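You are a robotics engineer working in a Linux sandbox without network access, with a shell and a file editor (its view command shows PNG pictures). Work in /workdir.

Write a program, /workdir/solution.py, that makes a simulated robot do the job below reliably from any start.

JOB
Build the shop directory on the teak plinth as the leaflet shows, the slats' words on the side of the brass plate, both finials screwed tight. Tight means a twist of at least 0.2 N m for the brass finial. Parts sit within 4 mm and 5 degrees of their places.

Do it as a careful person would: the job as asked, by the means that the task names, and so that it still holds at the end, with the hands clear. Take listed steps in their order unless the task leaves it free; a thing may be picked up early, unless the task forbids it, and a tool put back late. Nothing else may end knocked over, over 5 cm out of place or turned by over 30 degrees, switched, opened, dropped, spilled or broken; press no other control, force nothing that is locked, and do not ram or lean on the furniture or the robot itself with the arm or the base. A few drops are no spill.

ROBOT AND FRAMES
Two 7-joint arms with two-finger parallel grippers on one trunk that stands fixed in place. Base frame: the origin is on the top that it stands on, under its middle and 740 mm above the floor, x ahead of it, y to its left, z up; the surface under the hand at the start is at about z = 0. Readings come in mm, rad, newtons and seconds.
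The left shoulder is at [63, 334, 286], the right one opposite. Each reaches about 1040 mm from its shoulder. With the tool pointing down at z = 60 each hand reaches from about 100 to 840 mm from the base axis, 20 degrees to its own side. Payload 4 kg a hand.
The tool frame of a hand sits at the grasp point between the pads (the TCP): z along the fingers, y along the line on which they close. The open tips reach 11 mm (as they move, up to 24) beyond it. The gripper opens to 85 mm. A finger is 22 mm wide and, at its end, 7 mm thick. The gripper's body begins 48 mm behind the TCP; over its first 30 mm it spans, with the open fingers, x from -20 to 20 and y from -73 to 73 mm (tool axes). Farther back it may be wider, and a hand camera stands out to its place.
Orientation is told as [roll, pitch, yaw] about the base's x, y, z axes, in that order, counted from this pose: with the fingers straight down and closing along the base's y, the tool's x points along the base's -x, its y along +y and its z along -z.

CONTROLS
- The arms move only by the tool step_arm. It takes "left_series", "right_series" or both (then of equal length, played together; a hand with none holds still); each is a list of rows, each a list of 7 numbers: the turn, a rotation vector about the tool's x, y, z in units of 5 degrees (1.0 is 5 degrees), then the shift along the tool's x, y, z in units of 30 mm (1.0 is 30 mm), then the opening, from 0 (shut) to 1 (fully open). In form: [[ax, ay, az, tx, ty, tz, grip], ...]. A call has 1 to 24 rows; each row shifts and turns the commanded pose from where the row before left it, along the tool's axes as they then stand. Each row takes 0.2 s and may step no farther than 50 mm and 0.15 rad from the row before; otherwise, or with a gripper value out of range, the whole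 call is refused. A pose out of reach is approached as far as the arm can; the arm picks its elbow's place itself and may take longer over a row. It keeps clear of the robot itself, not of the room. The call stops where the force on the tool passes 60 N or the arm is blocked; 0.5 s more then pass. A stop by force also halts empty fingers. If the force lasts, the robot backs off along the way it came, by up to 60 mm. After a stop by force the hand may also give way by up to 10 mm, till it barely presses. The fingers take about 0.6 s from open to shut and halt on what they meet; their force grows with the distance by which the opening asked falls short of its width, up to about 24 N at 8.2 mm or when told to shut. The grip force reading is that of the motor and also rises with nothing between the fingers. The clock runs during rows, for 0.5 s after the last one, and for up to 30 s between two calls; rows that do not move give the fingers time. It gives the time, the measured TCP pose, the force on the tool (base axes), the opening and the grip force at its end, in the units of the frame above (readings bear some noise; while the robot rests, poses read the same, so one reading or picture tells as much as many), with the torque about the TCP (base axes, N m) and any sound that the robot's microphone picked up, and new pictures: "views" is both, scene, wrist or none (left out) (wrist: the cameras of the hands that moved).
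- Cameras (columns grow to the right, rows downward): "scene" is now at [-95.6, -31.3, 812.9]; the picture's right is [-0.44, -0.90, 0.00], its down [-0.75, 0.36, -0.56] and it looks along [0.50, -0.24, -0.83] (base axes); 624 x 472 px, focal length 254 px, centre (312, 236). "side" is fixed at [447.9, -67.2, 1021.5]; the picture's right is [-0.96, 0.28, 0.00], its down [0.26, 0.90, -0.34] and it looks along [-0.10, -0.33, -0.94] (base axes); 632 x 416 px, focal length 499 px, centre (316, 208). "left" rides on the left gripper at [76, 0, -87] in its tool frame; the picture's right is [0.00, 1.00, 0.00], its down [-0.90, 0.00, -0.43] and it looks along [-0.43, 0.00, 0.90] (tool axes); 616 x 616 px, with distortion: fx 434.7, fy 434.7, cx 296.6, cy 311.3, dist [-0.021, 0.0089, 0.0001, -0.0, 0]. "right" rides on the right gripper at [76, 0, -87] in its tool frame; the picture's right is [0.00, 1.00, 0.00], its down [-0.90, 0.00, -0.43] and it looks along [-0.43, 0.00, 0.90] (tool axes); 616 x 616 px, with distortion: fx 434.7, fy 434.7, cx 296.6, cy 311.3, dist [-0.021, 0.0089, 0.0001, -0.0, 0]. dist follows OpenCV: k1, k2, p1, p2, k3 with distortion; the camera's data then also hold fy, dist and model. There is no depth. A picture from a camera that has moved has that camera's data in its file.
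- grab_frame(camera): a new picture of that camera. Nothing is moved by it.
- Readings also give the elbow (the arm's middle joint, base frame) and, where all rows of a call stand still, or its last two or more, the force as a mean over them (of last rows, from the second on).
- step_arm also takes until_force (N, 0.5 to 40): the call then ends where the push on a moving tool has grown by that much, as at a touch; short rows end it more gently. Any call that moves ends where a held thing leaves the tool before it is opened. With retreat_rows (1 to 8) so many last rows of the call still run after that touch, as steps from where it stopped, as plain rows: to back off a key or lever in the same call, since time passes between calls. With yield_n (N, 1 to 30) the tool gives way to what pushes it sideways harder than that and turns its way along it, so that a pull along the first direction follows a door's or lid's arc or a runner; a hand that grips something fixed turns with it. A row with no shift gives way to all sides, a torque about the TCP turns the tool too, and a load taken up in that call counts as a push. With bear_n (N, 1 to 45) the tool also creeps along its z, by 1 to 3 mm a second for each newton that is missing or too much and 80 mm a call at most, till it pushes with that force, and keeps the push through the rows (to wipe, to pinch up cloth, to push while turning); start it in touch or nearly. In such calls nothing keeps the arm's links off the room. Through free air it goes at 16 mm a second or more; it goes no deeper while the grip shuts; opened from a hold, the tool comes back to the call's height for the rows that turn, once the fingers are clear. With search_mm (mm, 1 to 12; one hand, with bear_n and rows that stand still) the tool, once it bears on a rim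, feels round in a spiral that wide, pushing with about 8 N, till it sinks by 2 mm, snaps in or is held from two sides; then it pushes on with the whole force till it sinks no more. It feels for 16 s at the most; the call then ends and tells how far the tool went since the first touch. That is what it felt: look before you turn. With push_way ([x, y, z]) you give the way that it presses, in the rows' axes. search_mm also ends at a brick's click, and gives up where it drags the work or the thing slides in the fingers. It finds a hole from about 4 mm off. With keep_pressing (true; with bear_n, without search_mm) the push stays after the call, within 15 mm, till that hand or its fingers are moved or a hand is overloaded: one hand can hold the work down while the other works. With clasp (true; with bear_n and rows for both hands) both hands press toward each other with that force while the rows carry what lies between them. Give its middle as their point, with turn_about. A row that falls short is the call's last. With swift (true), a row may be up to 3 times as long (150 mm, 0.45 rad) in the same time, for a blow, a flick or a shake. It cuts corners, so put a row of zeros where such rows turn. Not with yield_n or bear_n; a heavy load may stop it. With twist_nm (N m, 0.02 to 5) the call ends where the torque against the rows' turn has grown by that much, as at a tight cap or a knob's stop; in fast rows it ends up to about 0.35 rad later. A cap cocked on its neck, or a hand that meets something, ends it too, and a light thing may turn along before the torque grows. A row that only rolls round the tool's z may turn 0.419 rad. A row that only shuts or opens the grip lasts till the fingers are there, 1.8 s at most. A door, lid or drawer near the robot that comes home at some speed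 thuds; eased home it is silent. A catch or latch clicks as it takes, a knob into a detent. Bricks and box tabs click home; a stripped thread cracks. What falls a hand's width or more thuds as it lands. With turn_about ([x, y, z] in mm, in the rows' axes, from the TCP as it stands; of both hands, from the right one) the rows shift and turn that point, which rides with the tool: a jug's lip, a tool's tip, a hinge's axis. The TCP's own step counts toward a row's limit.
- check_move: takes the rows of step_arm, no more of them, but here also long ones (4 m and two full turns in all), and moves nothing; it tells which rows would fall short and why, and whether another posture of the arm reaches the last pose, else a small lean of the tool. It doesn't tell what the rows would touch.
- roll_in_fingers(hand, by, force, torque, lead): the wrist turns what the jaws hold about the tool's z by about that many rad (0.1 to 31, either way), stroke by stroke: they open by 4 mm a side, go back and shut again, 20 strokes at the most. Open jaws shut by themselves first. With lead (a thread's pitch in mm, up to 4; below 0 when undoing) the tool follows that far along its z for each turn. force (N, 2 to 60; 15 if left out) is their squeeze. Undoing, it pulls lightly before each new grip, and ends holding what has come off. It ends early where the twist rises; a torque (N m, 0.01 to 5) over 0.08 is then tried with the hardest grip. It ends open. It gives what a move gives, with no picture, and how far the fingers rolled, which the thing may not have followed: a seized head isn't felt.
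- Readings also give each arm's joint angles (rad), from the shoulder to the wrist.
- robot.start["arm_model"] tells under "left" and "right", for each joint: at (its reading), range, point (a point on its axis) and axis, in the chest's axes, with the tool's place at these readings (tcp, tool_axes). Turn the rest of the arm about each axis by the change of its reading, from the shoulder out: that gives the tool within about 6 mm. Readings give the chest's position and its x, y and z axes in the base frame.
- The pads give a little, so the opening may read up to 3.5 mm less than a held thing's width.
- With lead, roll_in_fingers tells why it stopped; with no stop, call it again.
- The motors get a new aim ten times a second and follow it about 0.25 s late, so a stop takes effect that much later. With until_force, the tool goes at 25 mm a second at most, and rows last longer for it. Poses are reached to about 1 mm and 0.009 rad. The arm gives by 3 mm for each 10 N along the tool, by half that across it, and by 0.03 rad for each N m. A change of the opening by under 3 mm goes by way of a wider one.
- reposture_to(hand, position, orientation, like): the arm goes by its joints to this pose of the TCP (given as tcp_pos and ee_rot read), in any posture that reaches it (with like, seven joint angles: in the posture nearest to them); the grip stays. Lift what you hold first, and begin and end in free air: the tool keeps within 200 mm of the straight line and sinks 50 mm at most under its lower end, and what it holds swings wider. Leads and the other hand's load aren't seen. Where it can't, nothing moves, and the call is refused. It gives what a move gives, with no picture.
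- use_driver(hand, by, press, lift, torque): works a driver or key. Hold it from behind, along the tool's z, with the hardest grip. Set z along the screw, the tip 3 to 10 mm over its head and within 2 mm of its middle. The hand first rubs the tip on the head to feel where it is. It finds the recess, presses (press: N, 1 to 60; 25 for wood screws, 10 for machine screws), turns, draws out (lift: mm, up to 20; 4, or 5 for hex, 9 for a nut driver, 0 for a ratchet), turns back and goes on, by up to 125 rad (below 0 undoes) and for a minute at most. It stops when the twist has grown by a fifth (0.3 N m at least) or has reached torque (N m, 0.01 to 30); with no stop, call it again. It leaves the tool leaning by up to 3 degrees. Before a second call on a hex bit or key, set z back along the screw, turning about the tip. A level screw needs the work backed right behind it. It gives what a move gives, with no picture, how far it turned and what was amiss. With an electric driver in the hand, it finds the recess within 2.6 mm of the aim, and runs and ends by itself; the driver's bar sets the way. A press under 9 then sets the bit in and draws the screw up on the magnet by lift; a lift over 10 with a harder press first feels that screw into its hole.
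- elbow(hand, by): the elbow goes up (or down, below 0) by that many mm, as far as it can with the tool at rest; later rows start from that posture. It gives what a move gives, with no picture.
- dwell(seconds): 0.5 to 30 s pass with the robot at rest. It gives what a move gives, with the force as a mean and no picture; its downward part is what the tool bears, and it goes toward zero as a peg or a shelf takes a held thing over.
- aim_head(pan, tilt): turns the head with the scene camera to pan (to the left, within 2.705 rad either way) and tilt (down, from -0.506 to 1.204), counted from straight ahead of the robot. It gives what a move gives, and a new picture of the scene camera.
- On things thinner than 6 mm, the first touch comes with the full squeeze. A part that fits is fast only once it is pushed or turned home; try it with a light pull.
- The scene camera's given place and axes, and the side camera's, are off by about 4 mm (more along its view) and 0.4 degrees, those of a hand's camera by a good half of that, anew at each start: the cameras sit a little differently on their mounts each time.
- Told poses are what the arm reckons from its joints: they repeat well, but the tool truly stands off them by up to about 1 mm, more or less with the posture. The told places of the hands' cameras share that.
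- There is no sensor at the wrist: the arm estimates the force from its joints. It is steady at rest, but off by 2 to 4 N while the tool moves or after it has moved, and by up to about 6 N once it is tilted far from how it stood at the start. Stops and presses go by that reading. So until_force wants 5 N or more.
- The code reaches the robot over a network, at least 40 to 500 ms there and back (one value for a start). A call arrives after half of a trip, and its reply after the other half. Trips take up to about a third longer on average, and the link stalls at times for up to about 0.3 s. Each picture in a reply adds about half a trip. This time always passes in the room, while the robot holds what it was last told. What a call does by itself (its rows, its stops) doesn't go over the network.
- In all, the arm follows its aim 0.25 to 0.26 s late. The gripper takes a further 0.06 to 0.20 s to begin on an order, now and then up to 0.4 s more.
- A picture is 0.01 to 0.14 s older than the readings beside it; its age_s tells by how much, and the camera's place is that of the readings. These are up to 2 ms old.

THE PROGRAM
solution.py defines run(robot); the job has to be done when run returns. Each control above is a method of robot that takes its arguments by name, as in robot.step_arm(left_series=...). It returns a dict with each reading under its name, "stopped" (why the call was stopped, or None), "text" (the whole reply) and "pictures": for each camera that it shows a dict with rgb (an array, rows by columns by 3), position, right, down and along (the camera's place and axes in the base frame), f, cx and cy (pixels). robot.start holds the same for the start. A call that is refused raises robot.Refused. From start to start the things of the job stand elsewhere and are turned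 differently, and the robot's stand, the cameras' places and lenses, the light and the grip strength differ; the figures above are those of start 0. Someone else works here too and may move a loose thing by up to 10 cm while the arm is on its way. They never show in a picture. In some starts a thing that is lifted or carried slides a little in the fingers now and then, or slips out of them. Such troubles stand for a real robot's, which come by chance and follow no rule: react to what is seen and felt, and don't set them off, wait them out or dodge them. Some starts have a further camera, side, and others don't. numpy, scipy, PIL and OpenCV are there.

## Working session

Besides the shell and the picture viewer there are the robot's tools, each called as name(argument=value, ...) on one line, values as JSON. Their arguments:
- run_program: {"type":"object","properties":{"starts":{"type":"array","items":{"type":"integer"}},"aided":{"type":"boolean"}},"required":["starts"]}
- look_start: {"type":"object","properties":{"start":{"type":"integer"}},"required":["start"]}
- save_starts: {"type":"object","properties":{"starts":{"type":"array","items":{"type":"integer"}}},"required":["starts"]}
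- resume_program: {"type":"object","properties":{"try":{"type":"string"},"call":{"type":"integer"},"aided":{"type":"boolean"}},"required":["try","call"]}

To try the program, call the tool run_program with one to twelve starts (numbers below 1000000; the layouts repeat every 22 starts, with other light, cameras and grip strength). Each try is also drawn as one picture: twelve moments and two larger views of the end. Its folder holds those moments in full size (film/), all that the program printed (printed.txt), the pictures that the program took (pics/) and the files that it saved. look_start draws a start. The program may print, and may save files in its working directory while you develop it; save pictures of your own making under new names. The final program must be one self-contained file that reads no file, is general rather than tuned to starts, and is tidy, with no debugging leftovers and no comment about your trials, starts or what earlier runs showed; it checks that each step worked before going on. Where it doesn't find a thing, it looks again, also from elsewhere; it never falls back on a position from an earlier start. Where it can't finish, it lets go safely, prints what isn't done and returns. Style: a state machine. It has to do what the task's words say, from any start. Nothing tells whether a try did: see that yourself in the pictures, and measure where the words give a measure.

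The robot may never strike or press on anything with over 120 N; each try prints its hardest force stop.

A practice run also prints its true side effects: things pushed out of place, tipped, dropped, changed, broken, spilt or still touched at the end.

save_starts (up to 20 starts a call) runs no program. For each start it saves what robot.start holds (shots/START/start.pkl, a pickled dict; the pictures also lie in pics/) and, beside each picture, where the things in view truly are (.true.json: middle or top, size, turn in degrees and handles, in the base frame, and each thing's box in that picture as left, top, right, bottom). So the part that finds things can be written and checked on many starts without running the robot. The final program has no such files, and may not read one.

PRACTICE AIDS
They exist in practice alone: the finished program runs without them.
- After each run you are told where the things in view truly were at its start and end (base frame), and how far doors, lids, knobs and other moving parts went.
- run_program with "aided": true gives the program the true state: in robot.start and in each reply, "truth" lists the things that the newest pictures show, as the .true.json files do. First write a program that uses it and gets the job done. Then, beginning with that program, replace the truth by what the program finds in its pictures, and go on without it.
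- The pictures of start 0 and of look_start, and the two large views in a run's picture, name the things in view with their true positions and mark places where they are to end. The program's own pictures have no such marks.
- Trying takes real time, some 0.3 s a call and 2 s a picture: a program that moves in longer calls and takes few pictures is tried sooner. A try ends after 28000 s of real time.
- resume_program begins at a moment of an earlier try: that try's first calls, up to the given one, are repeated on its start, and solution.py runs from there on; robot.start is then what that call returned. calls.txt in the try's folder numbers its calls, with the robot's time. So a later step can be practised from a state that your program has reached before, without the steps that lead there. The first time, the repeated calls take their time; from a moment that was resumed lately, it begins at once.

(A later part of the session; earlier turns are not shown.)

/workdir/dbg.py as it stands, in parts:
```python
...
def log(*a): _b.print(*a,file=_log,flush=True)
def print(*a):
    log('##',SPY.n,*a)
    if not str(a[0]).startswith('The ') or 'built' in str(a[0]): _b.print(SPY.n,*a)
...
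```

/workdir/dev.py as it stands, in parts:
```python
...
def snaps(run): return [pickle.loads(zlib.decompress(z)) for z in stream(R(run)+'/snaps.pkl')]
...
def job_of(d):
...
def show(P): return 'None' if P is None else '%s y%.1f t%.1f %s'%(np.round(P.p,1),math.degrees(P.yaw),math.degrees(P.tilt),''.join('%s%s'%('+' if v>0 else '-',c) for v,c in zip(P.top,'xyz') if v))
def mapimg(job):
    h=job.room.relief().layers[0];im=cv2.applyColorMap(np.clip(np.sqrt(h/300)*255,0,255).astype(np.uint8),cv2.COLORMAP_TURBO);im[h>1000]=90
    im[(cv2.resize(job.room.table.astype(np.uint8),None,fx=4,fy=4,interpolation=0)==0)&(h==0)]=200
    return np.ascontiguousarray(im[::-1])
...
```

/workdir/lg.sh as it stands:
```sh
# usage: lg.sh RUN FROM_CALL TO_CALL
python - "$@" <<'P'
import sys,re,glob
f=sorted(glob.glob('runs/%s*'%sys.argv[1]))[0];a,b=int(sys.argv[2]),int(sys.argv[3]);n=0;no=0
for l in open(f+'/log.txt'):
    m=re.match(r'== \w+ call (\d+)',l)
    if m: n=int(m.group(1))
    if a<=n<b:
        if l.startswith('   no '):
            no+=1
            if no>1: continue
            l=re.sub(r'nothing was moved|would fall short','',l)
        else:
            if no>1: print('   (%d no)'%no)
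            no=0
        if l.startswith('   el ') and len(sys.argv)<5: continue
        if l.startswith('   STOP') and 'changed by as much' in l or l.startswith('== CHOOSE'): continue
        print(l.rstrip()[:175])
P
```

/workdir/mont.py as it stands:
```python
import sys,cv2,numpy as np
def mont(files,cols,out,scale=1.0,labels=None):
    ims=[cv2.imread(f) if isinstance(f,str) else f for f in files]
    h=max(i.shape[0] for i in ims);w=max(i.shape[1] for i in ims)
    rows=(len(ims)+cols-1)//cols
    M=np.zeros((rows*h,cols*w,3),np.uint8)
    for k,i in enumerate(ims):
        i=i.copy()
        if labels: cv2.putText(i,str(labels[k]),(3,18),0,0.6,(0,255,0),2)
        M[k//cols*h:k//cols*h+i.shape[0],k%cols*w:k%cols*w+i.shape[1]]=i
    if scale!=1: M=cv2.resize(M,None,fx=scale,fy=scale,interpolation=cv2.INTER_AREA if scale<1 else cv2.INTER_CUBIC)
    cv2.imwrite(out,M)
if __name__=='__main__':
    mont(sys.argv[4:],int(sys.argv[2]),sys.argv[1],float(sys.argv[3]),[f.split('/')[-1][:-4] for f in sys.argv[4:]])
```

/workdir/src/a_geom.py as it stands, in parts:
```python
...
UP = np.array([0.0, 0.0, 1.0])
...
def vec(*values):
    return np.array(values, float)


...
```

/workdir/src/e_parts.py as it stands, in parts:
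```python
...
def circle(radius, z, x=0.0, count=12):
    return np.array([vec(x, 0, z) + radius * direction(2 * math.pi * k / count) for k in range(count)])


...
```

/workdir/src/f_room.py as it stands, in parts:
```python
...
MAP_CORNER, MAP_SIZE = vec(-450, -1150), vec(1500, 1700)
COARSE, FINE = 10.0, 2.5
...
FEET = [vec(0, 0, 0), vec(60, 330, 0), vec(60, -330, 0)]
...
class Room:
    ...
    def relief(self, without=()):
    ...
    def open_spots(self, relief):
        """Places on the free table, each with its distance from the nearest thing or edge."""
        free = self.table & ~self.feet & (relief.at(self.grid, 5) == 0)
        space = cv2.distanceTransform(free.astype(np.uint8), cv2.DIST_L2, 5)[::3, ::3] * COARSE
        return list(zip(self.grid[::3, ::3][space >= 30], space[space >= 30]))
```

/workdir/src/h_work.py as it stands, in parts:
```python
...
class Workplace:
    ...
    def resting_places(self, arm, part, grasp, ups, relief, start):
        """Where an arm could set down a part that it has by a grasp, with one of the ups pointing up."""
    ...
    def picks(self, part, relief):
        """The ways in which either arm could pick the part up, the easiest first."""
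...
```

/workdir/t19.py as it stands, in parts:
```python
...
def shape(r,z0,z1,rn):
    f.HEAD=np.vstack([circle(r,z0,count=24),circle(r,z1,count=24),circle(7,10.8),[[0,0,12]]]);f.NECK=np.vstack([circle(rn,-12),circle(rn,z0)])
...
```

View /workdir/tmp/a.png

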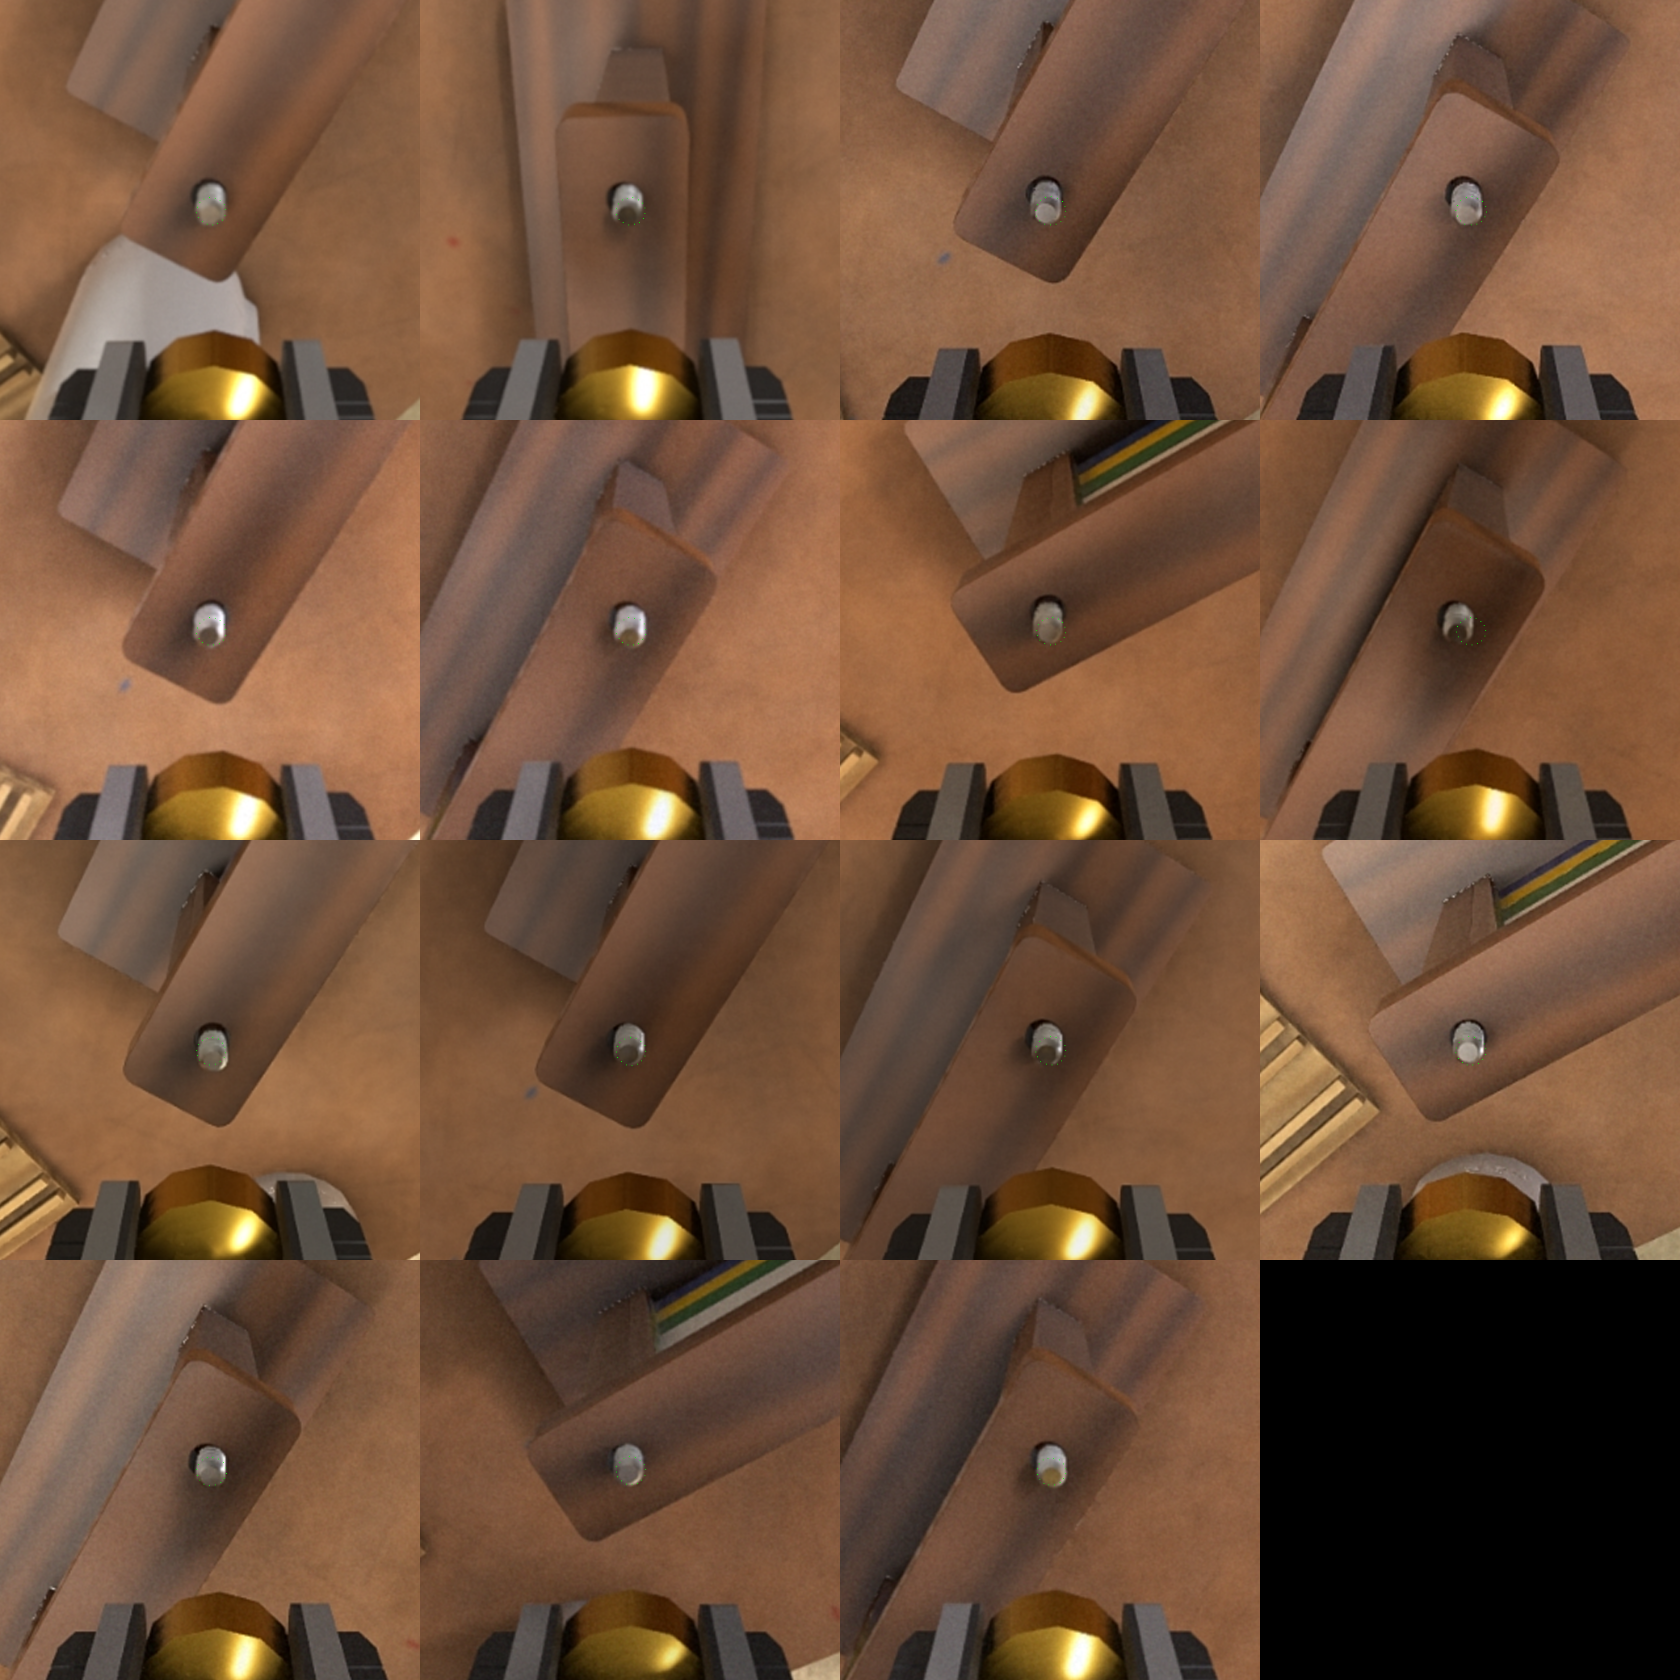

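```bash
cd /workdir
python - <<'E'
import cv2,numpy as np
a=cv2.imread('/workdir/start0/pics/000_side.png');b=cv2.imread('/workdir/runs/021_start1/pics/000_scene.png')
a=cv2.resize(a,None,fx=1.3,fy=1.3);b=cv2.resize(b,(round(624*a.shape[0]/472),a.shape[0]))
cv2.imwrite('/workdir/tmp/a.png',np.hstack([a,b]))
E
grep -E "^  (pick|put) " runs/021_start1/log.txt | head -24 | cut -c1-100; grep -E "   el .* left" runs/021_start1/log.txt | awk '{print}' | sed -n 22,34p | cut -c1-130
```

```text
  pick right first post grasp [ 0.  0. 80.] lean7
  put right [ 305. -185.   94.] y112.5 t0.0 +z lean4
  pick right first post grasp [ 0.  0. 80.] lean7
  pick right second post grasp [ 0.  0. 80.] lean0
  pick left blue slat grasp [-42.   -0.   20.7] lean0
  put left [ 305. -185.   13.] y-22.5 t0.0 +z lean0
  pick right blue slat grasp [ 0.   0.  13.9] lean0
  put right [ 305. -125.   13.] y45.0 t0.0 +z lean0
  pick right blue slat grasp [36.  0. 23.] lean0
  pick left yellow slat grasp [ 0.   0.  20.7] lean0
  put left [185.  -5.  13.] y-67.5 t0.0 +z lean0
  pick right yellow slat grasp [ 0.   0.  13.9] lean0
  put right [245. -35.  13.] y-90.0 t0.0 +z lean0
  pick right yellow slat grasp [36.  0. 23.] lean0
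  pick left green slat grasp [ 0.   0.  20.7] lean0
  put left [ 305. -185.   13.] y157.5 t0.0 +z lean0
  pick right green slat grasp [36.  0. 23.] lean0
  pick left white slat grasp [-56.   -0.   20.7] lean0
  put left [ 305. -185.   13.] y-22.5 t0.0 +z lean0
  pick right white slat grasp [36.  0. 23.] lean0
  pick left red slat grasp [-20.   -0.   20.7] lean0
  put left [ 305. -185.   13.] y-22.5 t0.0 +z lean0
  pick right red slat grasp [36.  0. 23.] lean0
  pick left black slat grasp [-20.   -0.   20.7] lean0
   el 321 step left tcp [ 107. -145.  246.] roll75 elbow [158. 144. 651.] swivel 5 [ 64.  30.  -7.  84. -23.  74. -68.]
   el 325 step left tcp [ -68. -160.  153.] roll107 elbow [ 22.  77. 620.] swivel 11 [ 100.   38.  -16.   85.   19.   63. -119.]
   el 330 step left tcp [178. 170. 401.] roll-0 elbow [-18. 415. 690.] swivel -4 [ 45. -16.  -5. 102.  -2.  94.   5.]
   el 338 step left tcp [ -47. -159.  101.] roll-1 elbow [ 73.  55. 604.] swivel 16 [ 89.  41. -23.  91.  19.  52. -14.]
   el 339 repo left tcp [ -48. -159.  102.] roll-1 elbow [ 14.  71. 614.] swivel 2 [101.  39.  -2.  92.   1.  50.   0.]
   el 341 step left tcp [ -48. -159.  101.] roll-1 elbow [ 14.  71. 614.] swivel 2 [101.  39.  -2.  92.   1.  50.   0.]
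   el 342 step left tcp [ -47. -160.   71.] roll-1 elbow [ 12.  55. 601.] swivel 2 [101.  42.  -2.  93.   2.  46.   0.]
   el 343 step left tcp [ -47. -160.   42.] roll-1 elbow [ 11.  41. 588.] swivel 3 [101.  44.  -2.  95.   2.  41.   0.]
   el 344 step left tcp [ -47. -160.   42.] roll-1 elbow [ 11.  41. 588.] swivel 3 [101.  44.  -2.  95.   2.  41.   0.]
   el 345 step left tcp [ -47. -159.   82.] roll-1 elbow [ 16.  62. 607.] swivel 3 [100.  40.  -3.  93.   2.  46.  -0.]
   el 347 step left tcp [185.  -5.  53.] roll3 elbow [130. 123. 645.] swivel -2 [ 73.  31.   5. 123.  -6.  26.   4.]
   el 348 step left tcp [185.  -5.  34.] roll3 elbow [137. 106. 634.] swivel -1 [ 72.  34.   4. 123.  -6.  22.   4.]
   el 349 step left tcp [185.  -6.  33.] roll3 elbow [137. 105. 633.] swivel -2 [ 72.  34.   4. 123.  -6.  23.   4.]
```

View /workdir/tmp/a.png

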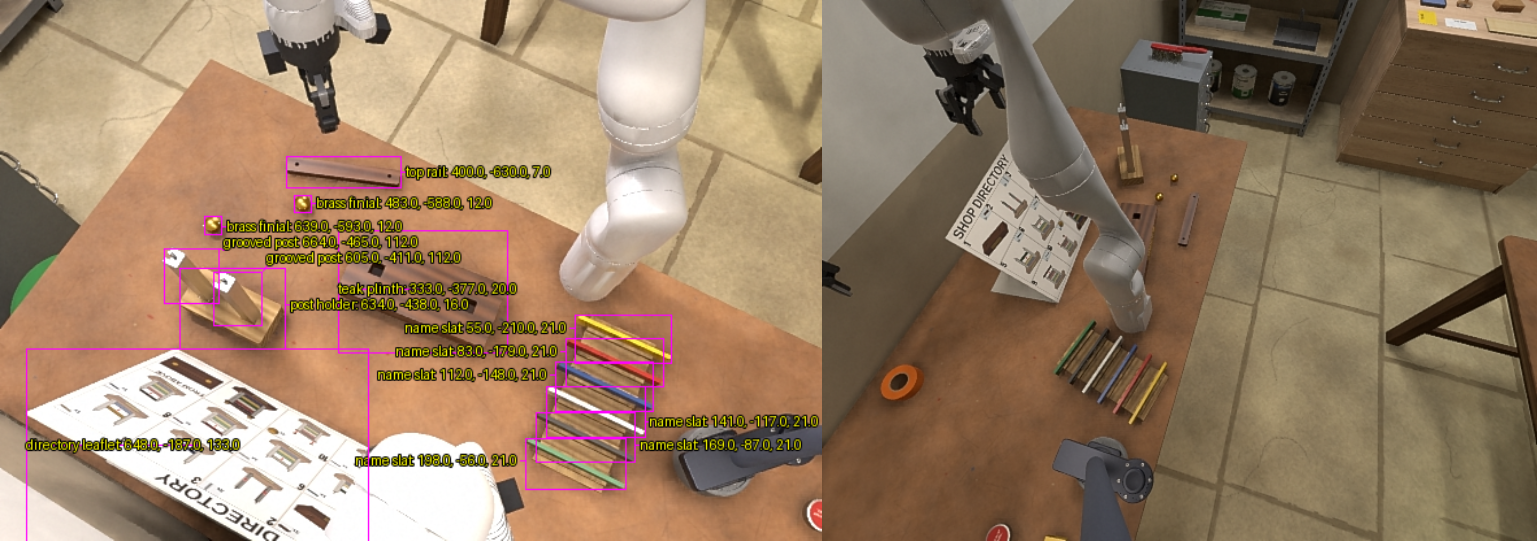

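```bash
cd /workdir && cat > t25.py <<'E'
from dev import *
ims=[]
for run,part in [('021_start9','yellow slat'),('021_start43','blue slat'),('021_start1','yellow slat')]:
    d=[s for s in snaps(run) if s['state']=='REGRASP' and s['part']==part][0];job=job_of(d)
    im=mapimg(job);rel=job.room.relief(without=[job.part])
    px=lambda p:(int((p[0]-MAP_CORNER[0])/FINE),im.shape[0]-1-int((p[1]-MAP_CORNER[1])/FINE))
    for s,sp in job.room.open_spots(rel): cv2.circle(im,px(s),1,(255,255,255),-1)
    arm,pose,grasp=job.picks(job.part,rel)[0]
    t=time.time();ps=list(job.resting_places(arm,job.part,grasp,[UP],rel,pose.p));print(run,arm.side,len(ps),time.time()-t,[show(p) for p in ps[:5]])
    for p in ps: cv2.line(im,px(p@vec(-20,0,0)),px(p@vec(20,0,0)),(0,0,255),1)
    for f in FEET: cv2.circle(im,px(f),20,(0,255,0),1)
    ims.append(im[40:620,80:520])
cv2.imwrite('tmp/a.png',cv2.resize(np.hstack(ims),None,fx=1.3,fy=1.3))
E
python t25.py
```

```text
021_start9 left 12 0.24144697189331055 ['[ -85. -155.   13.] y157.5 t0.0 +z', '[335. 115.  13.] y-22.5 t0.0 +z', '[-115. -125.   13.] y-112.5 t0.0 +z', '[305. 115.  13.] y-45.0 t0.0 +z', '[365. 115.  13.] y-157.5 t0.0 +z']
021_start43 left 8 0.12469005584716797 ['[245. 115.  13.] y-45.0 t0.0 +z', '[275.  85.  13.] y-45.0 t0.0 +z', '[275. 115.  13.] y-45.0 t0.0 +z', '[245.  85.  13.] y-45.0 t0.0 +z', '[215. 115.  13.] y-45.0 t0.0 +z']
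021_start1 left 110 0.3815114498138428 ['[ 305. -185.   13.] y-22.5 t0.0 +z', '[ 305. -155.   13.] y-67.5 t0.0 +z', '[185.  -5.  13.] y-67.5 t0.0 +z', '[215. -35.  13.] y-67.5 t0.0 +z', '[ 305. -125.   13.] y-67.5 t0.0 +z']
```

View /workdir/tmp/a.png

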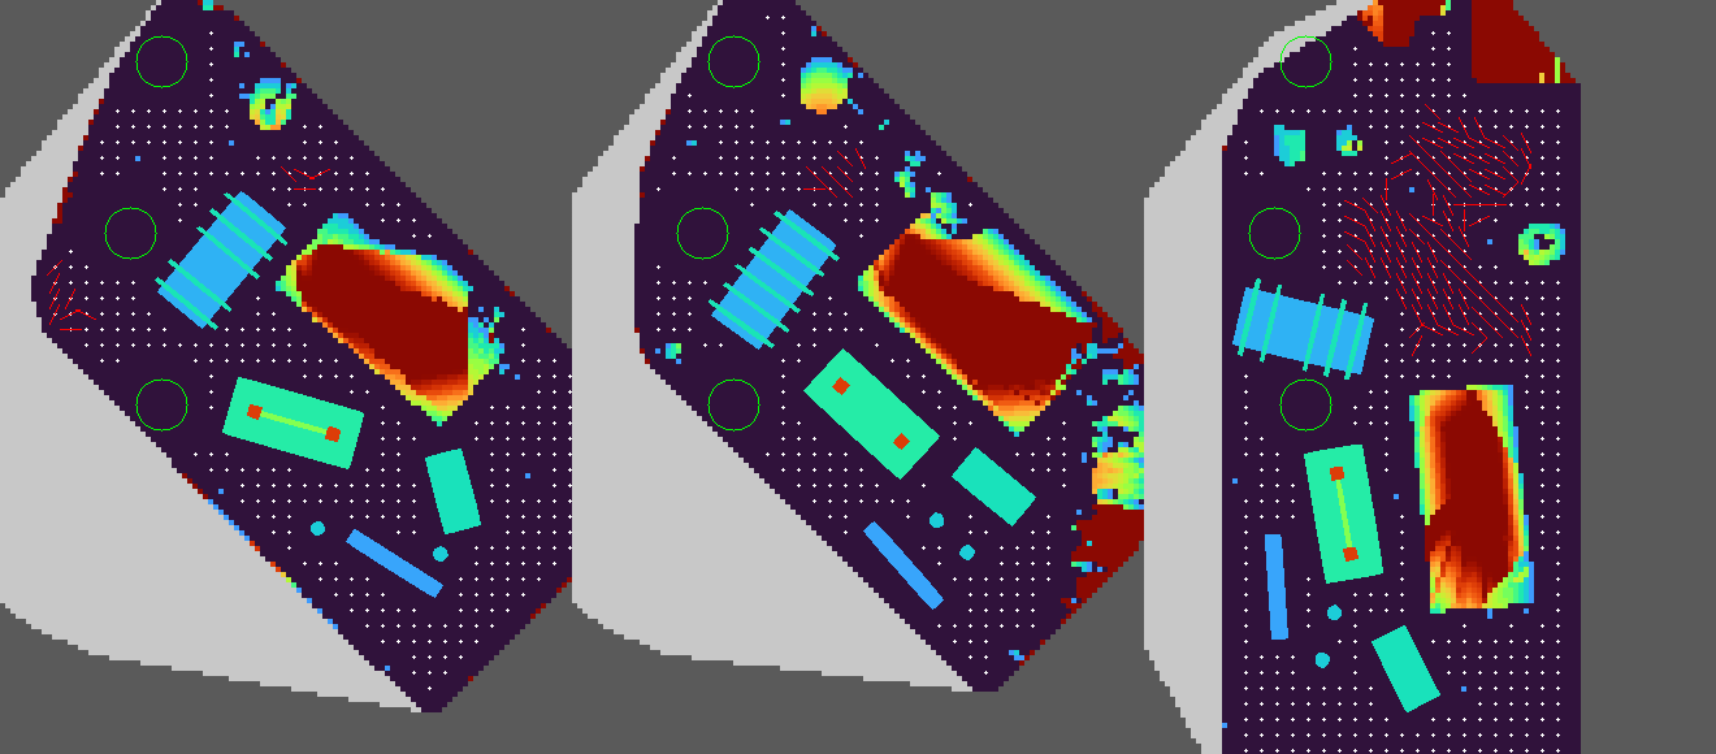

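```bash
cd /workdir && python - <<'E'
import re,glob,numpy as np
for f in sorted(glob.glob('runs/021_*/log.txt')):
    if 'start1/' in f: continue
    L=[l for l in open(f) if l.startswith('   el ')]
    rows=[]
    for i,l in enumerate(L):
        m=re.match(r'   el (\d+) (\w+) (\w+) .*elbow \[(.*?)\] swivel (-?\d+)',l);e=np.array(m[4].split(),float)
        rows.append((m[3],(e[0]+e[1])*.7071,e[2],int(m[5]),i))
    le=[r for r in rows if r[0]=='left']
    print(f[5:-8],'left max n.p %.0f'%max(r[1] for r in le),'min z %.0f'%min(r[2] for r in le),'right min z %.0f'%min(r[2] for r in rows if r[0]=='right'))
    r=max(le,key=lambda r:abs(r[3]))
    if abs(r[3])>55:
        for l in L[r[4]-2:r[4]+3]: print(l.rstrip()[:135])
E
grep -c . runs/021_start38/calls.txt; awk '{print $4}' runs/021_start38/calls.txt | sort | uniq -c; python - <<'E'
import re,collections
T=collections.Counter();last=None
for l in open('/workdir/runs/021_start38/log.txt'):
    m=re.match(r'== (\w+) call (\d+) t=(\d+)',l)
    if m:
        if last: T[last[0]]+=int(m[3])-last[1]
        last=(m[1],int(m[3]))
print(T)
E
```

```text
021_start0 left max n.p 331 min z 543 right min z 558
021_start2 left max n.p 319 min z 674 right min z 416
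021_start28 left max n.p 339 min z 554 right min z 534
021_start30 left max n.p 368 min z 553 right min z 539
021_start32 left max n.p 322 min z 515 right min z 511
021_start37 left max n.p 337 min z 473 right min z 285
021_start38 left max n.p 335 min z 555 right min z 515
021_start4 left max n.p 332 min z 598 right min z 512
021_start40 left max n.p 350 min z 493 right min z 473
021_start43 left max n.p 319 min z 587 right min z 357
021_start9 left max n.p 328 min z 482 right min z 509
   el 528 step left tcp [ -85. -155.   92.] roll-95 elbow [101.  29. 577.] swivel 29 [ 83.  47. -40.  90.  34.  56.  68.]
   el 529 repo left tcp [ -85. -155.   93.] roll-96 elbow [ 12.  63. 607.] swivel 7 [101.  40.  -8.  91.   7.  49.  90.]
   el 531 step left tcp [-142. -142.  141.] roll-65 elbow [ 24. -41. 482.] swivel 59 [ 97.  63. -69.  77.  70. 101.  27.]
   el 540 step left tcp [ -63. -130.  142.] roll-71 elbow [ 99. -29. 503.] swivel 58 [ 85.  60. -71.  90.  70.  97.  26.]
   el 555 step left tcp [  13. -105.  141.] roll-78 elbow [168.  -1. 522.] swivel 57 [ 74.  57. -74. 102.  70.  93.  26.]
611
    165 check_move
     91 grab_frame
     62 reposture_to
      6 roll_in_fingers
    287 step_arm
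Counter({'SCREW': 380, 'FIT': 374, 'LOCATE': 369, 'REGRASP': 88, 'PLAN': 51, 'TAKE_STOCK': 39, 'FIND_PLINTH': 20, 'CHOOSE': 0})
```

```bash
cd /workdir && sh lg.sh 021_start43 440 720 | grep -v "   view\|   no\|no)" | cut -c1-150 | awk '/white slat|black slat/{p=1} /red slat$/{p=0} p' | head -75
```

```text
== PLAN call 441 t=819 cpu=22 white slat
== REGRASP call 442 t=819 cpu=22 white slat
  pick right white slat grasp [ 0.   0.  20.7] lean0
   push 450 [152.3 -72.4  41.8] short 0.1 F [0.  1.6 0.5]
  picked 452 5.9
  put right [305.  55.  13.] y90.0 t0.0 +z lean0
   push 456 [304.7  55.1  34. ] short 1.3 F [ 0.2 -0.6  1.7]
== LOCATE call 458 t=850 cpu=23 white slat
  fit white slat [304.6  54.7  13. ] y90.0 t0.0 +z m0.99 from [305.  55.  13.] y90.0 t0.0 +z TRUE d[ 0.6 -0.3  0. ] y90 t0
   read white slat False [304.6  54.7  13. ] y90.0 t0.0 +z
== PLAN call 467 t=862 cpu=23 white slat
== REGRASP call 468 t=862 cpu=23 white slat
  pick right white slat grasp [ 0.   0.  13.9] lean0
   push 476 [304.7  55.2  26.8] short -0.1 F [ 0.8  1.3 -0.3]
  picked 478 5.9
  put right [ 275. -485.   13.] y-22.5 t0.0 +z lean0
   TEXT 480 heard: thud
   STOP 480 stopped in row 9 (right hand): the held thing left the tool; the commanded pose is now the
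## 480 Trouble: the white slat slipped out of the fingers.
== RECOVER call 480 t=878 cpu=24 white slat
== FIND_PLINTH call 480 t=878 cpu=24 white slat
  fit plinth [ 326.3 -345.7   19. ] y-41.9 t0.0 +z m0.56 from [ 326.5 -345.8   19. ] y-42.0 t0.0 +z TRUE d[ 0.3  0.3 -1. ] y-42 t0
== LOCATE call 491 t=903 cpu=24 white slat
  fit white slat [283.3  47.7   3. ] y88.7 t0.0 -y m1.00 from [314.6  43.   15. ] y87.7 t0.6 +z TRUE d[ 0.3 -0.3  0. ] y89 t90
   read white slat True [283.3  47.7   3. ] y88.7 t0.0 -y
== PLAN call 499 t=918 cpu=26 white slat
== REGRASP call 499 t=918 cpu=26 white slat
  pick right white slat grasp [ 42.  -21.3   0. ] lean0
   push 509 [284.4  89.9  24.3] short 0.1 F [ 1.   1.1 -0.7]
  picked 511 26.1
  put left [275. 115.  13.] y157.5 t0.0 +z lean0
   push 529 [317.7  97.3  35.8] short 0.8 F [-0.1  0.8  2.2]
== LOCATE call 531 t=978 cpu=27 white slat
  fit white slat [274.8 114.8  13. ] y157.4 t0.0 +z m0.99 from [275. 115.  13.] y157.5 t0.0 +z TRUE d[-0.2 -0.2  0. ] y157 t0
   read white slat False [274.8 114.8  13. ] y157.4 t0.0 +z
== PLAN call 542 t=995 cpu=28 white slat
== REGRASP call 544 t=995 cpu=28 white slat
  pick right white slat grasp [ 0.   0.  13.9] lean0
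   push 552 [274.5 114.6  27.2] short 0.3 F [ 0.2  0.8 -0.2]
  picked 554 5.9
  put right [305.  55.  13.] y-90.0 t0.0 +z lean0
   push 557 [304.7  55.2  27.1] short 1.2 F [0.7 0.7 0.7]
== LOCATE call 559 t=1020 cpu=28 white slat
  fit white slat [305.9  55.5  13. ] y-90.2 t0.0 +z m0.90 from [305.  55.  13.] y-90.0 t0.0 +z TRUE d[ 1.9 -0.5  0. ] y-90 t0
   read white slat True [305.9  55.5  13. ] y-90.2 t0.0 +z
== PLAN call 570 t=1037 cpu=29 white slat
== FIT call 571 t=1037 cpu=29 white slat
  pick right white slat grasp [-36.   0.  23.] lean0
   push 577 [304.7  91.8  35.8] short -0.2 F [ 1.1  1.5 -0.4]
  picked 579 5.9
   load share 1.00 d [ 0.  -0.1  2.2] [-0.  -0.2 -0.1]
   frame d [0.9 0.8 0.2]
   push 586 [ 301.3 -321.5  209.1] short -0.8 F [-0.1  1.1 -1.2]
   push 587 [ 301.3 -321.5  152.5] short 3.0 F [-1.   0.3  7.9]
== LOCATE call 589 t=1078 cpu=29 white slat
  fit white slat [ 325.3 -344.7  129.5] y-42.4 t0.0 +z m0.84 from [ 326.3 -345.7  129.5] y-41.9 t0.0 +z TRUE d[-1.7  1.3 -0.5] y-42 t0
## 597 The white slat is in place.
== LOCATE call 667 t=1237 cpu=33 black slat
  fit black slat [177.3 -38.7  21. ] y-36.6 t0.0 +z m0.89 from [172.9 -34.7  21. ] y-36.6 t0.0 +z TRUE d[0.3 0.3 0. ] y-37 t0
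   read black slat False [177.3 -38.7  21. ] y-36.6 t0.0 +z
== PLAN call 674 t=1249 cpu=33 black slat
   read black slat True [178.1 -37.8  21. ] y-36.7 t0.0 +z
== PLAN call 679 t=1257 cpu=33 black slat
== FIT call 680 t=1257 cpu=33 black slat
  pick right black slat grasp [36.  0. 23.] lean0
   push 687 [205.7 -59.5  43.7] short -0.3 F [ 0.3  1.4 -1.1]
   STOP 689 stopped in row 8 (right hand): the held thing left the tool; the commanded pose is now the
## 689 Trouble: the black slat slipped out of the fingers.
== RECOVER call 689 t=1277 cpu=34 black slat
== FIND_PLINTH call 689 t=1277 cpu=34 black slat
  fit plinth [ 326.1 -346.1   19. ] y-42.3 t0.0 +z m0.57 from [ 326.3 -345.7   19. ] y-41.9 t0.0 +z TRUE d[ 0.1 -0.1 -1. ] y-42 t0
== LOCATE call 701 t=1300 cpu=34 black slat
  fit black slat [177.7 -38.6  21. ] y-36.7 t0.0 +z m0.85 from [177.2 -37.2  15. ] y-36.6 t0.0 +z TRUE d[-0.3  0.4  0. ] y-37 t0
   read black slat False [177.7 -38.6  21. ] y-36.7 t0.0 +z
== PLAN call 708 t=1315 cpu=35 black slat
```

```bash
cd /workdir && wc -l src/*.py
```

```text
  137 src/a_geom.py
  226 src/b_view.py
   81 src/c_hand.py
  122 src/d_find.py
  454 src/e_parts.py
  112 src/f_room.py
  211 src/g_arm.py
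  375 src/h_work.py
  278 src/i_job.py
 1996 total
```

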